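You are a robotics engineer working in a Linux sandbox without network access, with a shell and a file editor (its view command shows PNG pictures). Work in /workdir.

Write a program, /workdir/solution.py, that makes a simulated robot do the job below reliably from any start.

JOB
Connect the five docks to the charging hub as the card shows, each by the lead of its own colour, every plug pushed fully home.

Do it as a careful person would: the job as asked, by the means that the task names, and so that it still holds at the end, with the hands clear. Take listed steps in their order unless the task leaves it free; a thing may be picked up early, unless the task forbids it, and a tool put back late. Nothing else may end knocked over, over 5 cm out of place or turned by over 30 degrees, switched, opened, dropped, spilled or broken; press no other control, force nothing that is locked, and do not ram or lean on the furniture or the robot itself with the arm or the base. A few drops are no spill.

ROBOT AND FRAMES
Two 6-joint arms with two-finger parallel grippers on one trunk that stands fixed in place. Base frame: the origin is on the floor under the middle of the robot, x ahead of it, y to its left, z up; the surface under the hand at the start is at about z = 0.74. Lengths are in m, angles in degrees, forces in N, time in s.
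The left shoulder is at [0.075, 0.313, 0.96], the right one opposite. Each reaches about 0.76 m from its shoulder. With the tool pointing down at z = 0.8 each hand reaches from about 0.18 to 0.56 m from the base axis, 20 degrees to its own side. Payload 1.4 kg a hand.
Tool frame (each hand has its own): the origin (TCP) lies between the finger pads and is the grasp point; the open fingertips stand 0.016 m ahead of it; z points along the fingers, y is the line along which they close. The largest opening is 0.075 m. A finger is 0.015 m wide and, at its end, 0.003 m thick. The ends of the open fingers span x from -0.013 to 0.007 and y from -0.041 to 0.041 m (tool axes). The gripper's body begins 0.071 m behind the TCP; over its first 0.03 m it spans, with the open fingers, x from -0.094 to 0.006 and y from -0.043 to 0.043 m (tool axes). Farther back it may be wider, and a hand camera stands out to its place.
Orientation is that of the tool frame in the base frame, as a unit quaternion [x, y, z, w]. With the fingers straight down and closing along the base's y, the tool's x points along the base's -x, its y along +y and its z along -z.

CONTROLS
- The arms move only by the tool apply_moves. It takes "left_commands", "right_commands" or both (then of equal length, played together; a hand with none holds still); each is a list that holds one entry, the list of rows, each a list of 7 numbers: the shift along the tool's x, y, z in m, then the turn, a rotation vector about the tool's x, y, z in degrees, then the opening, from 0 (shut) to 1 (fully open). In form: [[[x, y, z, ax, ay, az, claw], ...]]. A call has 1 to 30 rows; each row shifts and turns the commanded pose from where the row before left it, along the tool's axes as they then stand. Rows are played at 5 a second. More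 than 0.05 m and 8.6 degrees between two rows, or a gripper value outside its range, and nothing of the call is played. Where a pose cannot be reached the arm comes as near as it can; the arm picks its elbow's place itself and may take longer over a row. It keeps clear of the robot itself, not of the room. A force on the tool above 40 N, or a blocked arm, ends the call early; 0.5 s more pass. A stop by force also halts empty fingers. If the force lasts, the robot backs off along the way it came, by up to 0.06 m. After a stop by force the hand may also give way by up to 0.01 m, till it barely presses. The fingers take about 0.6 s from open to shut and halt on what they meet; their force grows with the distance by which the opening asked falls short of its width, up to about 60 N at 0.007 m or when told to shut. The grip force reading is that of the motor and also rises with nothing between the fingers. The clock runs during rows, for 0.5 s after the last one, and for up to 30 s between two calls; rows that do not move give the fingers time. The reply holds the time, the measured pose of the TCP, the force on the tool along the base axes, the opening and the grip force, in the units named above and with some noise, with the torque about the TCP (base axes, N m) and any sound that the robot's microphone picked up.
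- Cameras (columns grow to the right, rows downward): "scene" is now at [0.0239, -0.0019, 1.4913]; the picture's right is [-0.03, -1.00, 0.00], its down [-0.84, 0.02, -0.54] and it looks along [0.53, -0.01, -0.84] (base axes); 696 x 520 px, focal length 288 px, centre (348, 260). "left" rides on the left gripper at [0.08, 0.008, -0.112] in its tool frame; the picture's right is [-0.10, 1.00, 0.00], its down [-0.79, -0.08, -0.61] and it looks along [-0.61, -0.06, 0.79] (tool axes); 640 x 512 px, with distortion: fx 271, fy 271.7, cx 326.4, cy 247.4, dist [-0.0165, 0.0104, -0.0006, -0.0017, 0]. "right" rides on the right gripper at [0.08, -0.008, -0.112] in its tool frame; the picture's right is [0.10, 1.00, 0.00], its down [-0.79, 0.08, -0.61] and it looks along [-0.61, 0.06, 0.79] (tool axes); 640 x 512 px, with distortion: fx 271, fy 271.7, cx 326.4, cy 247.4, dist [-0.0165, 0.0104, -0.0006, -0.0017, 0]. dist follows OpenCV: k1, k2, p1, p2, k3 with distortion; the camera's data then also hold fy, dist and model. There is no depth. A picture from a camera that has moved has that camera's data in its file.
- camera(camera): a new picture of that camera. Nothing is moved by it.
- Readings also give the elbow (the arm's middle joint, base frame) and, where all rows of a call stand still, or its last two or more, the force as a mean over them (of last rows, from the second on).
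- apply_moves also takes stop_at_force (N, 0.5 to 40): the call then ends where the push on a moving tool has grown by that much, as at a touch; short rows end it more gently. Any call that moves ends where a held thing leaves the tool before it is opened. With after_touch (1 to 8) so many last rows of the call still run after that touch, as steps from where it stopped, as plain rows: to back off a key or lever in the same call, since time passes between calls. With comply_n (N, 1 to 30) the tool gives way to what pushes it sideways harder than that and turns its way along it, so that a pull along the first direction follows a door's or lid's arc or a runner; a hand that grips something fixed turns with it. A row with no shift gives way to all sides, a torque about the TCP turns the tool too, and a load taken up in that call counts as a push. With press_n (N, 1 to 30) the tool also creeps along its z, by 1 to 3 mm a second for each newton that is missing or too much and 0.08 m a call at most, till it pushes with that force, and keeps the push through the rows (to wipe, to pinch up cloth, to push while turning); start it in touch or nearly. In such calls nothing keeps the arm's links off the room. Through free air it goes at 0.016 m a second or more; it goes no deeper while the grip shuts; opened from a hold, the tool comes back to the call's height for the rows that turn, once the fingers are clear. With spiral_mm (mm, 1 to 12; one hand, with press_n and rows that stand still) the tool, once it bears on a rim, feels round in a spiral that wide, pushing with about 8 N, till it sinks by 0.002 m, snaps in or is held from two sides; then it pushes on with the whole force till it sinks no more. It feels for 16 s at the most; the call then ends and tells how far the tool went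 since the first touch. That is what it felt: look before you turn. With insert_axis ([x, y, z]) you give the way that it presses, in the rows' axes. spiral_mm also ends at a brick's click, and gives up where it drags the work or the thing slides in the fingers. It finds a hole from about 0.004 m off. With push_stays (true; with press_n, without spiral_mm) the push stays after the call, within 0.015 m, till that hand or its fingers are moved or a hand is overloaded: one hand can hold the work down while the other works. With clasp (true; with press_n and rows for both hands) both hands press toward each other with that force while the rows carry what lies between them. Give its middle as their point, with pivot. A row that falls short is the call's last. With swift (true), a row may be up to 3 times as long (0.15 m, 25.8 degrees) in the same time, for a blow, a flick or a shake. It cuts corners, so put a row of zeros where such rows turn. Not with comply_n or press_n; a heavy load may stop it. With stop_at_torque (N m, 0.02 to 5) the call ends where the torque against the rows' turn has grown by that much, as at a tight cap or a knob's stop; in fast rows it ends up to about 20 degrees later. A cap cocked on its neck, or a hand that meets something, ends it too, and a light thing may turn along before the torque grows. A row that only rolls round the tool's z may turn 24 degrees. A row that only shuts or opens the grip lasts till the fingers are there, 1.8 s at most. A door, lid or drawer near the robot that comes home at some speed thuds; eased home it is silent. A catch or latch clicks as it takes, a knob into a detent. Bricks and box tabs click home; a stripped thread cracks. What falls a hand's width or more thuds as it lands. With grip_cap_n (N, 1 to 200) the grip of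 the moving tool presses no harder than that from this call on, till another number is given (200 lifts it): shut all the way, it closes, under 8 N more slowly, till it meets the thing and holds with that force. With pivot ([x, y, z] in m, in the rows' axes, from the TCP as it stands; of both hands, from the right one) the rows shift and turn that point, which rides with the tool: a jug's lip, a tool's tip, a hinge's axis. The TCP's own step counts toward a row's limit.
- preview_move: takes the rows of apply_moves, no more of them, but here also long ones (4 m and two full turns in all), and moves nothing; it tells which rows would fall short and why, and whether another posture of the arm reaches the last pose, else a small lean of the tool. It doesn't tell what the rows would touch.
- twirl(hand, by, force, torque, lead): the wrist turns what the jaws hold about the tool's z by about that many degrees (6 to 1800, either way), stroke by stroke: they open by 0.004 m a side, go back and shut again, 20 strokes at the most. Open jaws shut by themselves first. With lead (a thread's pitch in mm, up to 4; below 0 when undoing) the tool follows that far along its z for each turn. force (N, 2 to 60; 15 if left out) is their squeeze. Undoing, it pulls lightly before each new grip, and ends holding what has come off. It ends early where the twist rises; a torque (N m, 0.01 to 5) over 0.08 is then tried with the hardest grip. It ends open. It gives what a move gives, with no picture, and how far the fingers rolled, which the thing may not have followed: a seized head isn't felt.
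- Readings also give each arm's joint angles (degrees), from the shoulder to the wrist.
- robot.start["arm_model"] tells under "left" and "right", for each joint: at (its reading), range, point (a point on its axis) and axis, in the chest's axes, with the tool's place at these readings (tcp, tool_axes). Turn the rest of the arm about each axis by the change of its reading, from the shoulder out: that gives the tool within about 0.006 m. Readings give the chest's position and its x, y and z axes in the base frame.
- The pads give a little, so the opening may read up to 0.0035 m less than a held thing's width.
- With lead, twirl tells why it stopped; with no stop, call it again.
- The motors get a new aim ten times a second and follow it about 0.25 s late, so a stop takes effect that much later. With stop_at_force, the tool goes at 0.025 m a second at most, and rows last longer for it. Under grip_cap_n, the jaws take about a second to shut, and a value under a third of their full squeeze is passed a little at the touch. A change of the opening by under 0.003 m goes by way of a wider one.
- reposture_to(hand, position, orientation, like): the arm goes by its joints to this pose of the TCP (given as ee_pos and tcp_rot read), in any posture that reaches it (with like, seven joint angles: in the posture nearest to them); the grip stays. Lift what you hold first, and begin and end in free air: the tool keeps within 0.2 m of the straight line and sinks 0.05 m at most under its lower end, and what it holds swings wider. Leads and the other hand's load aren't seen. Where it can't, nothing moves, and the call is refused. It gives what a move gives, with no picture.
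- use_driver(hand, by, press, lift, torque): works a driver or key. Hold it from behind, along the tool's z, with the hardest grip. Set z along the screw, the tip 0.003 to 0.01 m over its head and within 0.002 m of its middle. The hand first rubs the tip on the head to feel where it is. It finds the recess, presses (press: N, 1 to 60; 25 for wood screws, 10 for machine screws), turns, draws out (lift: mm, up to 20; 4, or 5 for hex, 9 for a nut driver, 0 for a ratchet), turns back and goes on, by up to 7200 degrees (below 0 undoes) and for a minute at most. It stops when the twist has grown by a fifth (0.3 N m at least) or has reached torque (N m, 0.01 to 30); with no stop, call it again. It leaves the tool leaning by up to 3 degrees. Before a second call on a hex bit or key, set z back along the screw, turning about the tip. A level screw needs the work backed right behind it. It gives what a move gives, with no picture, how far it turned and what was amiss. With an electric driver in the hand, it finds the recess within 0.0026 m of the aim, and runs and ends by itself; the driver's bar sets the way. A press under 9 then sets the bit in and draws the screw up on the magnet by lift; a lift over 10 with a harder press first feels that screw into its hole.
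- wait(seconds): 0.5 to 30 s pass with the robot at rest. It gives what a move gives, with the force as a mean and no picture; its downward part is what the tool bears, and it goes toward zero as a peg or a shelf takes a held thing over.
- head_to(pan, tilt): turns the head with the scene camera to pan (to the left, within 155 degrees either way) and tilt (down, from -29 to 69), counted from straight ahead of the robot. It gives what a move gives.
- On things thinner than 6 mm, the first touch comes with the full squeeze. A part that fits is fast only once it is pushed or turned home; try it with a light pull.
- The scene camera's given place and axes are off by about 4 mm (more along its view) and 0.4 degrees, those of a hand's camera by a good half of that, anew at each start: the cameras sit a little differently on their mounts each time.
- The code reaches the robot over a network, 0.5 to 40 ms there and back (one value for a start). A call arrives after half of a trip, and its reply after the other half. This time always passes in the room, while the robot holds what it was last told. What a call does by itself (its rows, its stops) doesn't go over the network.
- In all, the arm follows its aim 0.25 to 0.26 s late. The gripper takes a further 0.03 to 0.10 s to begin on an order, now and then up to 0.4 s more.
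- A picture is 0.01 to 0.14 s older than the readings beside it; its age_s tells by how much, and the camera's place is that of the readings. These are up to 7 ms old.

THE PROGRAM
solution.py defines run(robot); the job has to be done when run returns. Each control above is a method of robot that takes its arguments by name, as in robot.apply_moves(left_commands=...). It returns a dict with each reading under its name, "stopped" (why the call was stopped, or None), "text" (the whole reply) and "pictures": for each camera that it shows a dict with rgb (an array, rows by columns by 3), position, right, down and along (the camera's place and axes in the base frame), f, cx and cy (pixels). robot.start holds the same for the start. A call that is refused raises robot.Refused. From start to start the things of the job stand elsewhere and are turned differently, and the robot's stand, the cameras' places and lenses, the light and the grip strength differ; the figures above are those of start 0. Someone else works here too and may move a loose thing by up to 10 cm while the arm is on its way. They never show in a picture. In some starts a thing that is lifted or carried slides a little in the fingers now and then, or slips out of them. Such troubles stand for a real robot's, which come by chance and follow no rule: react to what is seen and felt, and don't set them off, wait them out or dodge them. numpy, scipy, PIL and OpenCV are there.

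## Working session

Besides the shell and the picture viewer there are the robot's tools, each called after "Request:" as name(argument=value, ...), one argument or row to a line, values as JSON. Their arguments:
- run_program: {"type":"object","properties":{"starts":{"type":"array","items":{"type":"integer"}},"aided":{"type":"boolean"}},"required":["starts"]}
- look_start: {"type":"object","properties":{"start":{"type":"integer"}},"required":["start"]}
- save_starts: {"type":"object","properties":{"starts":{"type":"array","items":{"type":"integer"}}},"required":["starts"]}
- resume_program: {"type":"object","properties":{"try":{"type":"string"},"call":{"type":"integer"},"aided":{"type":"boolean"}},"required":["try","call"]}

Start 0 reads:
clock: 0.0
left_ee_pos: [0.2347, 0.4936, 1.027]
left_tcp_rot: [-0.005, 1.0, 0.003, -0.004]
left_contact_force: [0.0, 0.3, 0.2]
left_wrist_torque: [0.0, -0.01, 0.0]
left_finger_gap: 0.0749
left_grasp_force: 0.1
left_joint angles: [-41.2, 5.3, 0.0, 88.5, 86.3, 90.7, -40.6]
left_elbow: [0.0944, 0.3324, 1.2242]
right_ee_pos: [0.3137, -0.113, 0.9771]
right_tcp_rot: [-0.005, 1.0, -0.001, 0.002]
right_contact_force: [0.0, -0.1, -0.4]
right_wrist_torque: [0.03, -0.04, 0.0]
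right_finger_gap: 0.0752
right_grasp_force: 0.0
right_joint angles: [32.3, 17.4, 0.0, 85.1, 77.3, 90.2, 31.7]
right_elbow: [0.1427, -0.2455, 1.2118]
chest position: [0.0001, 0.0001, 0.9601]
chest axes: [[1.0, -0.0002, 0.0], [0.0002, 1.0, 0.0], [0.0, 0.0, 1.0]]
head pan, tilt: [-1.6, 57.7]
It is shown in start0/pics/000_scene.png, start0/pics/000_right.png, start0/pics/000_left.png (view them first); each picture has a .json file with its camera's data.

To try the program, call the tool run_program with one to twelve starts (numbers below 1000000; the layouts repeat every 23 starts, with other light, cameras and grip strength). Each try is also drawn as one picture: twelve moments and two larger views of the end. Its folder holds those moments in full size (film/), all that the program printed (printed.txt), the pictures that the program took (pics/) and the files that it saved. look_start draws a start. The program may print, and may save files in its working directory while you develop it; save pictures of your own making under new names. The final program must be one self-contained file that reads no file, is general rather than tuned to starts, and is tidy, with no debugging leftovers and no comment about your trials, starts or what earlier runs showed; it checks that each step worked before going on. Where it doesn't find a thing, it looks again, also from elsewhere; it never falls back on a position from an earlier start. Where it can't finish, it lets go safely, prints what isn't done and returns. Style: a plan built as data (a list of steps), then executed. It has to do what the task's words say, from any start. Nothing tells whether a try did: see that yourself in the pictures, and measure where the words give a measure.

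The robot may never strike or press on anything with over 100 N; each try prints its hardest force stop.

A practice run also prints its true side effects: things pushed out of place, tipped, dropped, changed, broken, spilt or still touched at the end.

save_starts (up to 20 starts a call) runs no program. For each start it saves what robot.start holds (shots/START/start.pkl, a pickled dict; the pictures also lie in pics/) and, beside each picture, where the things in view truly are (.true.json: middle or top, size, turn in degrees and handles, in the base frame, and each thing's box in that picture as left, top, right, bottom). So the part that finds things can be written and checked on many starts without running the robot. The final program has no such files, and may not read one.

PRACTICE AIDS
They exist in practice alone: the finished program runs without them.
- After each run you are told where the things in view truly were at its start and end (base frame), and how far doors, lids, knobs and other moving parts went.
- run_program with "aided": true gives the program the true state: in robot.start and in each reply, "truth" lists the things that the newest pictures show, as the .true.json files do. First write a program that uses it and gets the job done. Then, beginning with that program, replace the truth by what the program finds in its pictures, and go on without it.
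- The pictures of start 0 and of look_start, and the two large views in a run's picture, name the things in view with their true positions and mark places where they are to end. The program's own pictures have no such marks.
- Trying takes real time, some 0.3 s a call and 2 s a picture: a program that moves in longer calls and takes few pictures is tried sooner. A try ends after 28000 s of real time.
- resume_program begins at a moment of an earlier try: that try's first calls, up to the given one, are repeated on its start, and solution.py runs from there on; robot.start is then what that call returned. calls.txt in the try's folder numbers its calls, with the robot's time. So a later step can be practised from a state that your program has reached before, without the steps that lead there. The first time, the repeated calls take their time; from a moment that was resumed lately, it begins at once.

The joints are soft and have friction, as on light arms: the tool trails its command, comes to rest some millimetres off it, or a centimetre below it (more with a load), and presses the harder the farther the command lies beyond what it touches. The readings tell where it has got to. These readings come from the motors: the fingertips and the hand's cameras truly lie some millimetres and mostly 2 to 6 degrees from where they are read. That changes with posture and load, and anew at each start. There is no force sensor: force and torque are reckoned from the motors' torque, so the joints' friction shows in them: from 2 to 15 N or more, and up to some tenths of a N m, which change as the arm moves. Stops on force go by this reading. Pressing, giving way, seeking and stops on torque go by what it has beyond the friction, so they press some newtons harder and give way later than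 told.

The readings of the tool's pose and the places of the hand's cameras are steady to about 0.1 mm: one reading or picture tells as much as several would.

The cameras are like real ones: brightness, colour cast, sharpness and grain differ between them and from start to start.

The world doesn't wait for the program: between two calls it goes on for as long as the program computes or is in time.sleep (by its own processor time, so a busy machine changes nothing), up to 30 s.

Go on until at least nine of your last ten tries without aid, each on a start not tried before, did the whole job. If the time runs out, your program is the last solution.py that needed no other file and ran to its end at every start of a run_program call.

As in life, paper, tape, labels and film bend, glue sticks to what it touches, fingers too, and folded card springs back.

```bash
cd /workdir; ls -laR . | head -50; nproc; free -g; python3 -V; python3 -c "import cv2, numpy, scipy; print(cv2.__version__, numpy.__version__, scipy.__version__)"
```

```text
.:
total 16
drwxr-xr-x  4 agent agent 4096 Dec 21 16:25 .
drwxr-xr-x 22 root  root  4096 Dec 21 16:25 ..
drwxr-xr-x  2 agent agent 4096 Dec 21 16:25 pics
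drwxr-xr-x  3 agent agent 4096 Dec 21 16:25 start0

./pics:
total 8
drwxr-xr-x 2 agent agent 4096 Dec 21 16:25 .
drwxr-xr-x 4 agent agent 4096 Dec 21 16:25 ..

./start0:
total 12
drwxr-xr-x 3 agent agent 4096 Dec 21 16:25 .
drwxr-xr-x 4 agent agent 4096 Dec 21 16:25 ..
drwxr-xr-x 2 agent agent 4096 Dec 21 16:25 pics

./start0/pics:
total 1312
drwxr-xr-x 2 agent agent   4096 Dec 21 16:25 .
drwxr-xr-x 3 agent agent   4096 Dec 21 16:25 ..
-rw-r--r-- 1 agent agent    278 Jan  1  1970 000_left.json
-rw-r--r-- 1 agent agent 415288 Jan  1  1970 000_left.png
-rw-r--r-- 1 agent agent    279 Jan  1  1970 000_right.json
-rw-r--r-- 1 agent agent 401796 Jan  1  1970 000_right.png
-rw-r--r-- 1 agent agent    197 Jan  1  1970 000_scene.json
-rw-r--r-- 1 agent agent 498518 Jan  1  1970 000_scene.png
2
               total        used        free      shared  buff/cache   available
Mem:               3           0           3           0           0           3
Swap:              0           0           0
Python 3.13.15
4.12.0 2.3.5 1.16.1
```

View /workdir/start0/pics/000_scene.png

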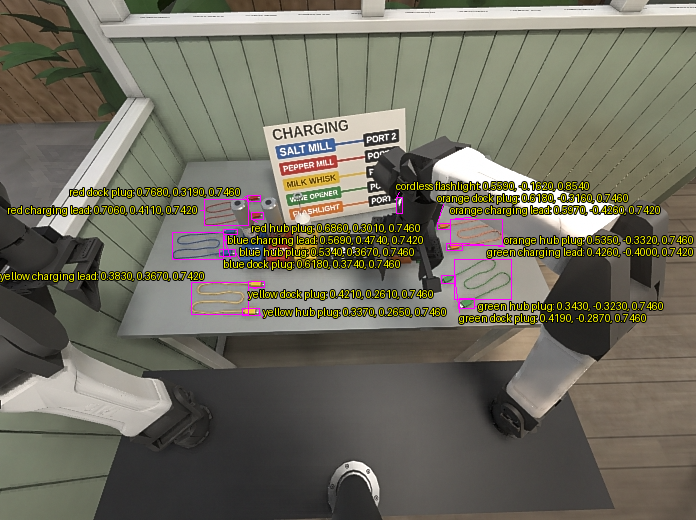

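View /workdir/start0/pics/000_right.png

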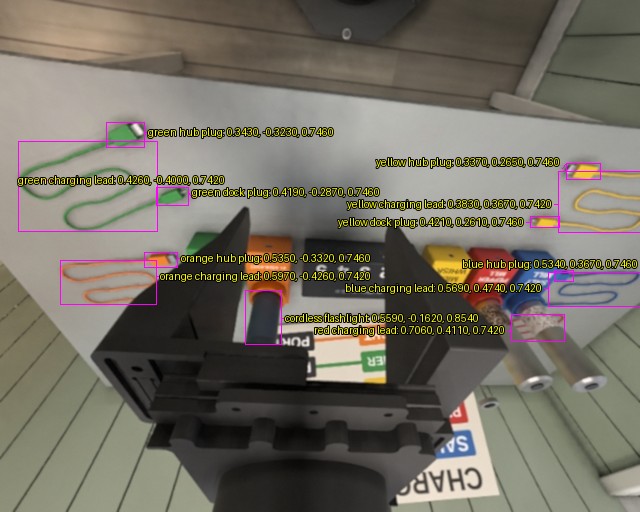

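View /workdir/start0/pics/000_left.png

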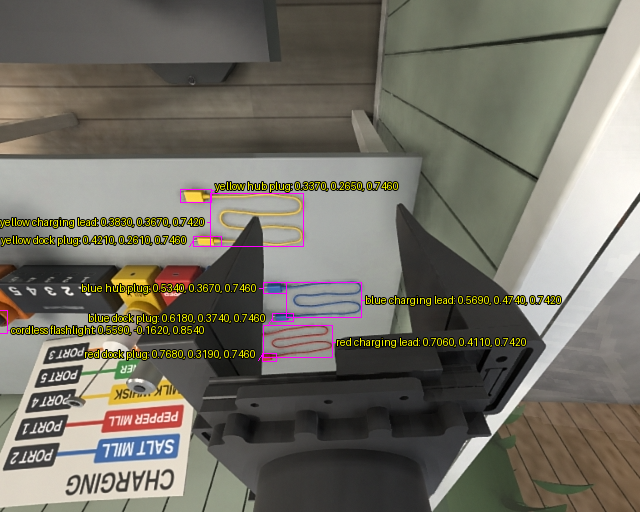

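Request:
save_starts(
  starts=[0,1,2,3,4,5,6,7,8,9,10,11],
)

```text
shots/0: start.pkl, pics/000_scene.true.json, pics/000_right.true.json, pics/000_left.true.json
shots/1: start.pkl, pics/000_scene.true.json, pics/000_right.true.json, pics/000_left.true.json
shots/2: start.pkl, pics/000_scene.true.json, pics/000_right.true.json, pics/000_left.true.json
shots/3: start.pkl, pics/000_scene.true.json, pics/000_right.true.json, pics/000_left.true.json
shots/4: start.pkl, pics/000_scene.true.json, pics/000_right.true.json, pics/000_left.true.json
shots/5: start.pkl, pics/000_scene.true.json, pics/000_right.true.json, pics/000_left.true.json
shots/6: start.pkl, pics/000_scene.true.json, pics/000_right.true.json, pics/000_left.true.json
shots/7: start.pkl, pics/000_scene.true.json, pics/000_right.true.json, pics/000_left.true.json
shots/8: start.pkl, pics/000_scene.true.json, pics/000_right.true.json, pics/000_left.true.json
shots/9: start.pkl, pics/000_scene.true.json, pics/000_right.true.json, pics/000_left.true.json
shots/10: start.pkl, pics/000_scene.true.json, pics/000_right.true.json, pics/000_left.true.json
shots/11: start.pkl, pics/000_scene.true.json, pics/000_right.true.json, pics/000_left.true.json
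```

```bash
cd /workdir; cat start0/pics/*.json; pip list 2>/dev/null
```

```text
{"position": [0.1563, 0.4999, 1.1397], "right": [0.0891, 0.996, 0.0065], "down": [0.7924, -0.0747, 0.6055], "along": [0.6035, -0.0488, -0.7958], "f": 271.0, "cx": 326.4, "cy": 247.4, "fy": 271.7, "dist": [-0.0165, 0.0104, -0.0006, -0.0017, 0], "model": "radial", "age_s": 0.031}{"position": [0.2336, -0.121, 1.0886], "right": [-0.1055, 0.9944, -0.0019], "down": [0.7829, 0.0843, 0.6164], "along": [0.6132, 0.0635, -0.7874], "f": 271.0, "cx": 326.4, "cy": 247.4, "fy": 271.7, "dist": [-0.0165, 0.0104, -0.0006, -0.0017, 0], "model": "radial", "age_s": 0.056}{"position": [0.0239, -0.0019, 1.4913], "right": [-0.028, -0.9996, 0.0], "down": [-0.8445, 0.0237, -0.535], "along": [0.5348, -0.015, -0.8449], "f": 288.0, "cx": 348.0, "cy": 260.0, "age_s": 0.051}
```

```bash
cd /workdir; ls -R shots/0; cat shots/0/pics/000_scene.true.json; echo; cat shots/0/pics/000_right.true.json; echo; python3 -c "
import pickle
s=pickle.load(open('shots/0/start.pkl','rb'))
for k,v in s.items():
    if k=='pictures':
        for c,p in v.items(): print(c,{a:(b if a!='rgb' else b.shape) for a,b in p.items()})
    else: print(k,repr(v))
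"
```

```text
shots/0:
pics
start.pkl

shots/0/pics:
000_left.json
000_left.png
000_left.true.json
000_right.json
000_right.png
000_right.true.json
000_scene.json
000_scene.png
000_scene.true.json
{"time_s": 0.0, "things": [{"name": "blue charging lead", "centre": [0.569, 0.474, 0.742], "corners": [[0.616, 0.4, 0.746], [0.605, 0.54, 0.742], [0.523, 0.536, 0.742], [0.533, 0.394, 0.746]], "top_z": 0.746, "box": [172, 232, 223, 259]}, {"name": "blue hub plug", "centre": [0.534, 0.367, 0.746], "size": [0.018, 0.012, 0.037], "yaw": -176.0, "tilt": 90, "foot_top_z": [0.74, 0.752], "box": [219, 249, 235, 256]}, {"name": "blue dock plug", "centre": [0.618, 0.374, 0.746], "size": [0.014, 0.012, 0.034], "yaw": -176.0, "tilt": 90, "foot_top_z": [0.74, 0.752], "box": [223, 229, 237, 234]}, {"name": "red charging lead", "centre": [0.706, 0.411, 0.742], "corners": [[0.763, 0.344, 0.746], [0.728, 0.483, 0.742], [0.655, 0.468, 0.742], [0.681, 0.327, 0.746]], "top_z": 0.746, "box": [204, 199, 248, 225]}, {"name": "red hub plug", "centre": [0.686, 0.301, 0.746], "size": [0.018, 0.012, 0.037], "yaw": -168.0, "tilt": 90, "foot_top_z": [0.74, 0.752], "box": [251, 212, 263, 219]}, {"name": "red dock plug", "centre": [0.768, 0.319, 0.746], "size": [0.014, 0.012, 0.034], "yaw": -168.0, "tilt": 90, "foot_top_z": [0.74, 0.752], "box": [247, 195, 260, 201]}, {"name": "yellow charging lead", "centre": [0.383, 0.367, 0.742], "corners": [[0.423, 0.43, 0.742], [0.346, 0.432, 0.742], [0.338, 0.291, 0.746], [0.422, 0.288, 0.746]], "top_z": 0.746, "box": [191, 282, 248, 314]}, {"name": "yellow hub plug", "centre": [0.337, 0.265, 0.746], "size": [0.018, 0.012, 0.037], "yaw": 178.0, "tilt": 90, "foot_top_z": [0.74, 0.752], "box": [242, 308, 259, 315]}, {"name": "yellow dock plug", "centre": [0.421, 0.261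, 0.746], "size": [0.014, 0.012, 0.038], "yaw": 178.0, "tilt": 90, "foot_top_z": [0.74, 0.752], "box": [248, 281, 264, 287]}, {"name": "green charging lead", "centre": [0.426, -0.4, 0.742], "corners": [[0.488, -0.439, 0.742], [0.43, -0.311, 0.746], [0.354, -0.347, 0.746], [0.42, -0.476, 0.742]], "top_z": 0.746, "box": [454, 259, 511, 299]}, {"name": "green hub plug", "centre": [0.343, -0.323, 0.746], "size": [0.018, 0.012, 0.037], "yaw": 25.0, "tilt": 90, "foot_top_z": [0.74, 0.752], "box": [459, 298, 474, 308]}, {"name": "green dock plug", "centre": [0.419, -0.287, 0.746], "size": [0.014, 0.012, 0.038], "yaw": 25.0, "tilt": 90, "foot_top_z": [0.74, 0.752], "box": [441, 275, 455, 283]}, {"name": "orange charging lead", "centre": [0.597, -0.426, 0.742], "corners": [[0.652, -0.481, 0.742], [0.623, -0.341, 0.746], [0.541, -0.358, 0.746], [0.573, -0.499, 0.742]], "top_z": 0.746, "box": [450, 219, 502, 245]}, {"name": "orange hub plug", "centre": [0.535, -0.332, 0.746], "size": [0.018, 0.012, 0.037], "yaw": 11.0, "tilt": 90, "foot_top_z": [0.74, 0.752], "box": [446, 243, 462, 250]}, {"name": "orange dock plug", "centre": [0.618, -0.316, 0.746], "size": [0.014, 0.012, 0.034], "yaw": 11.0, "tilt": 90, "foot_top_z": [0.74, 0.752], "box": [437, 223, 450, 229]}, {"name": "cordless flashlight", "centre": [0.559, -0.162, 0.854], "size": [0.052, 0.052, 0.135], "yaw": -90.0, "tilt": 0, "foot_top_z": [0.786, 0.921], "box": [396, 197, 402, 213]}]}
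{"time_s": 0.0, "things": [{"name": "blue charging lead", "centre": [0.569, 0.474, 0.742], "corners": [[0.616, 0.4, 0.746], [0.605, 0.54, 0.742], [0.523, 0.536, 0.742], [0.533, 0.394, 0.746]], "top_z": 0.746, "box": [548, 272, 640, 306]}, {"name": "blue hub plug", "centre": [0.534, 0.367, 0.746], "size": [0.018, 0.012, 0.037], "yaw": -176.0, "tilt": 90, "foot_top_z": [0.74, 0.752], "box": [554, 270, 573, 281]}, {"name": "blue dock plug", "centre": [0.618, 0.374, 0.746], "size": [0.014, 0.012, 0.034], "yaw": -176.0, "tilt": 90, "foot_top_z": [0.74, 0.752]}, {"name": "red charging lead", "centre": [0.706, 0.411, 0.742], "corners": [[0.763, 0.344, 0.746], [0.728, 0.483, 0.742], [0.655, 0.468, 0.742], [0.681, 0.327, 0.746]], "top_z": 0.746, "box": [511, 314, 564, 341]}, {"name": "red hub plug", "centre": [0.686, 0.301, 0.746], "size": [0.018, 0.012, 0.037], "yaw": -168.0, "tilt": 90, "foot_top_z": [0.74, 0.752]}, {"name": "red dock plug", "centre": [0.768, 0.319, 0.746], "size": [0.014, 0.012, 0.034], "yaw": -168.0, "tilt": 90, "foot_top_z": [0.74, 0.752]}, {"name": "yellow charging lead", "centre": [0.383, 0.367, 0.742], "corners": [[0.423, 0.43, 0.742], [0.346, 0.432, 0.742], [0.338, 0.291, 0.746], [0.422, 0.288, 0.746]], "top_z": 0.746, "box": [558, 171, 658, 232]}, {"name": "yellow hub plug", "centre": [0.337, 0.265, 0.746], "size": [0.018, 0.012, 0.037], "yaw": 178.0, "tilt": 90, "foot_top_z": [0.74, 0.752], "box": [566, 163, 600, 179]}, {"name": "yellow dock plug", "centre": [0.421, 0.261, 0.746], "size": [0.014, 0.012, 0.038], "yaw": 178.0, "tilt": 90, "foot_top_z": [0.74, 0.752], "box": [530, 216, 559, 227]}, {"name": "green charging lead", "centre": [0.426, -0.4, 0.742], "corners": [[0.488, -0.439, 0.742], [0.43, -0.311, 0.746], [0.354, -0.347, 0.746], [0.42, -0.476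, 0.742]], "top_z": 0.746, "box": [18, 141, 157, 231]}, {"name": "green hub plug", "centre": [0.343, -0.323, 0.746], "size": [0.018, 0.012, 0.037], "yaw": 25.0, "tilt": 90, "foot_top_z": [0.74, 0.752], "box": [106, 122, 144, 147]}, {"name": "green dock plug", "centre": [0.419, -0.287, 0.746], "size": [0.014, 0.012, 0.038], "yaw": 25.0, "tilt": 90, "foot_top_z": [0.74, 0.752], "box": [156, 187, 188, 205]}, {"name": "orange charging lead", "centre": [0.597, -0.426, 0.742], "corners": [[0.652, -0.481, 0.742], [0.623, -0.341, 0.746], [0.541, -0.358, 0.746], [0.573, -0.499, 0.742]], "top_z": 0.746, "box": [60, 260, 156, 304]}, {"name": "orange hub plug", "centre": [0.535, -0.332, 0.746], "size": [0.018, 0.012, 0.037], "yaw": 11.0, "tilt": 90, "foot_top_z": [0.74, 0.752], "box": [144, 252, 177, 267]}, {"name": "orange dock plug", "centre": [0.618, -0.316, 0.746], "size": [0.014, 0.012, 0.034], "yaw": 11.0, "tilt": 90, "foot_top_z": [0.74, 0.752]}, {"name": "cordless flashlight", "centre": [0.559, -0.162, 0.854], "size": [0.052, 0.052, 0.135], "yaw": -90.0, "tilt": 0, "foot_top_z": [0.786, 0.921], "box": [245, 290, 281, 344]}]}
stopped None
text 'clock: 0.0\nleft_ee_pos: [0.2347, 0.4936, 1.027]\nleft_tcp_rot: [-0.005, 1.0, 0.003, -0.004]\nleft_contact_force: [0.0, 0.3, 0.2]\nleft_wrist_torque: [0.0, -0.01, 0.0]\nleft_finger_gap: 0.0749\nleft_grasp_force: 0.1\nleft_joint angles: [-41.2, 5.3, 0.0, 88.5, 86.3, 90.7, -40.6]\nleft_elbow: [0.0944, 0.3324, 1.2242]\nright_ee_pos: [0.3137, -0.113, 0.9771]\nright_tcp_rot: [-0.005, 1.0, -0.001, 0.002]\nright_contact_force: [0.0, -0.1, -0.4]\nright_wrist_torque: [0.03, -0.04, 0.0]\nright_finger_gap: 0.0752\nright_grasp_force: 0.0\nright_joint angles: [32.3, 17.4, 0.0, 85.1, 77.3, 90.2, 31.7]\nright_elbow: [0.1427, -0.2455, 1.2118]\nchest position: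 [0.0001, 0.0001, 0.9601]\nchest axes: [[1.0, -0.0002, 0.0], [0.0002, 1.0, 0.0], [0.0, 0.0, 1.0]]\nhead pan, tilt: [-1.6, 57.7]'
clock 0.0
left_ee_pos [0.2347, 0.4936, 1.027]
left_tcp_rot [-0.005, 1.0, 0.003, -0.004]
left_contact_force [0.0, 0.3, 0.2]
left_wrist_torque [0.0, -0.01, 0.0]
left_finger_gap 0.0749
left_grasp_force 0.1
left_joint angles [-41.2, 5.3, 0.0, 88.5, 86.3, 90.7, -40.6]
left_elbow [0.0944, 0.3324, 1.2242]
right_ee_pos [0.3137, -0.113, 0.9771]
right_tcp_rot [-0.005, 1.0, -0.001, 0.002]
right_contact_force [0.0, -0.1, -0.4]
right_wrist_torque [0.03, -0.04, 0.0]
right_finger_gap 0.0752
right_grasp_force 0.0
right_joint angles [32.3, 17.4, 0.0, 85.1, 77.3, 90.2, 31.7]
right_elbow [0.1427, -0.2455, 1.2118]
chest position [0.0001, 0.0001, 0.9601]
chest axes [[1.0, -0.0002, 0.0], [0.0002, 1.0, 0.0], [0.0, 0.0, 1.0]]
head pan, tilt [-1.6, 57.7]
scene {'position': array([ 0.0239, -0.0019,  1.4913]), 'right': array([-0.028 , -0.9996,  0.    ]), 'down': array([-0.8445,  0.0237, -0.535 ]), 'along': array([ 0.5348, -0.015 , -0.8449]), 'f': 288.0, 'cx': 348.0, 'cy': 260.0, 'age_s': 0.051, 'rgb': (520, 696, 3)}
right {'position': array([ 0.2336, -0.121 ,  1.0886]), 'right': array([-0.1055,  0.9944, -0.0019]), 'down': array([0.7829, 0.0843, 0.6164]), 'along': array([ 0.6132,  0.0635, -0.7874]), 'f': 271.0, 'cx': 326.4, 'cy': 247.4, 'fy': 271.7, 'dist': array([-0.0165,  0.0104, -0.0006, -0.0017,  0.    ]), 'model': 'radial', 'age_s': 0.056, 'rgb': (512, 640, 3)}
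left {'position': array([0.1563, 0.4999, 1.1397]), 'right': array([0.0891, 0.996 , 0.0065]), 'down': array([ 0.7924, -0.0747,  0.6055]), 'along': array([ 0.6035, -0.0488, -0.7958]), 'f': 271.0, 'cx': 326.4, 'cy': 247.4, 'fy': 271.7, 'dist': array([-0.0165,  0.0104, -0.0006, -0.0017,  0.    ]), 'model': 'radial', 'age_s': 0.031, 'rgb': (512, 640, 3)}
arm_model {'left': {'at': [-41.19, 5.27, 0.0, 88.48, 86.34, 90.66, -40.58], 'range': [[-148.0, 173.0], [-88.0, 118.0], [0.0, 0.0], [2.0, 175.0], [-88.0, 88.0], [2.0, 178.0], [-118.0, 118.0]], 'point': [[0.06, 0.3, -0.0409], [0.0751, 0.3132, 0.0], [0.0751, 0.3132, 0.0], [0.0933, 0.3291, 0.2629], [0.2802, 0.4927, 0.3068], [0.3098, 0.5187, 0.2327], [0.2798, 0.4929, 0.1975]], 'axis': [[0.0, 0.0, -1.0], [-0.6586, 0.7525, 0.0], [0.0, 0.0, 0.0], [-0.6586, 0.7525, 0.0], [-0.6586, 0.7525, 0.0], [0.7525, 0.6586, -0.0014], [0.0087, -0.0078, 0.9999]], 'slides': [False, False, False, False, False, False, False], 'tcp': [0.2347, 0.4935, 0.0669], 'tool_axes': [[-0.9999, -0.0107, 0.0086], [-0.0107, 0.9999, 0.0078], [-0.0087, 0.0078, -0.9999]]}, 'right': {'at': [32.29, 17.36, 0.0, 85.1, 77.32, 90.2, 31.72], 'range': [[-148.0, 173.0], [-88.0, 118.0], [0.0, 0.0], [2.0, 175.0], [-88.0, 88.0], [2.0, 178.0], [-118.0, 118.0]], 'point': [[0.06, -0.3, -0.0409], [0.0769, -0.2893, 0.0], [0.0769, -0.2893, 0.0], [0.1435, -0.2472, 0.252], [0.3567, -0.1125, 0.2577], [0.3903, -0.0912, 0.1839], [0.3571, -0.1124, 0.1484]], 'axis': [[0.0, 0.0, 1.0], [-0.5343, 0.8453, 0.0], [0.0, 0.0, 0.0], [-0.5343, 0.8453, 0.0], [-0.5343, 0.8453, 0.0], [-0.8453, -0.5343, -0.0038], [0.0051, -0.0009, -1.0]], 'slides': [False, False, False, False, False, False, False], 'tcp': [0.3138, -0.1129, 0.0172], 'tool_axes': [[-0.9999, -0.01, -0.0051], [-0.01, 1.0, -0.0009], [0.0051, -0.0009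, -1.0]]}}
```

Request:
save_starts(
  starts=[12,13,14,15,16,17,18,19,20,21,22],
)

```text
shots/12: start.pkl, pics/000_scene.true.json, pics/000_right.true.json, pics/000_left.true.json
shots/13: start.pkl, pics/000_scene.true.json, pics/000_right.true.json, pics/000_left.true.json
shots/14: start.pkl, pics/000_scene.true.json, pics/000_right.true.json, pics/000_left.true.json
shots/15: start.pkl, pics/000_scene.true.json, pics/000_right.true.json, pics/000_left.true.json
shots/16: start.pkl, pics/000_scene.true.json, pics/000_right.true.json, pics/000_left.true.json
shots/17: start.pkl, pics/000_scene.true.json, pics/000_right.true.json, pics/000_left.true.json
shots/18: start.pkl, pics/000_scene.true.json, pics/000_right.true.json, pics/000_left.true.json
shots/19: start.pkl, pics/000_scene.true.json, pics/000_right.true.json, pics/000_left.true.json
shots/20: start.pkl, pics/000_scene.true.json, pics/000_right.true.json, pics/000_left.true.json
shots/21: start.pkl, pics/000_scene.true.json, pics/000_right.true.json, pics/000_left.true.json
shots/22: start.pkl, pics/000_scene.true.json, pics/000_right.true.json, pics/000_left.true.json
```

```bash
cd /workdir; mkdir -p dev; cat > dev/mont.py <<'E'
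import pickle, numpy as np, cv2
ims=[]
for i in range(23):
    s=pickle.load(open(f'shots/{i}/start.pkl','rb'))
    im=s['pictures']['scene']['rgb'][70:370,100:600]
    im=cv2.resize(im,None,fx=1.5,fy=1.5,interpolation=cv2.INTER_CUBIC)
    im=np.ascontiguousarray(im[:,:,::-1]); cv2.putText(im,str(i),(5,25),0,1,(0,0,255),2)
    ims.append(im)
ims.append(np.zeros_like(ims[0]))
for k in range(4):
    rows=[np.hstack(ims[k*6+r*2:k*6+r*2+2]) for r in range(3)]
    cv2.imwrite(f'dev/m{k}.png',np.vstack(rows))
E
python3 dev/mont.py
```

```text
(no output)
```

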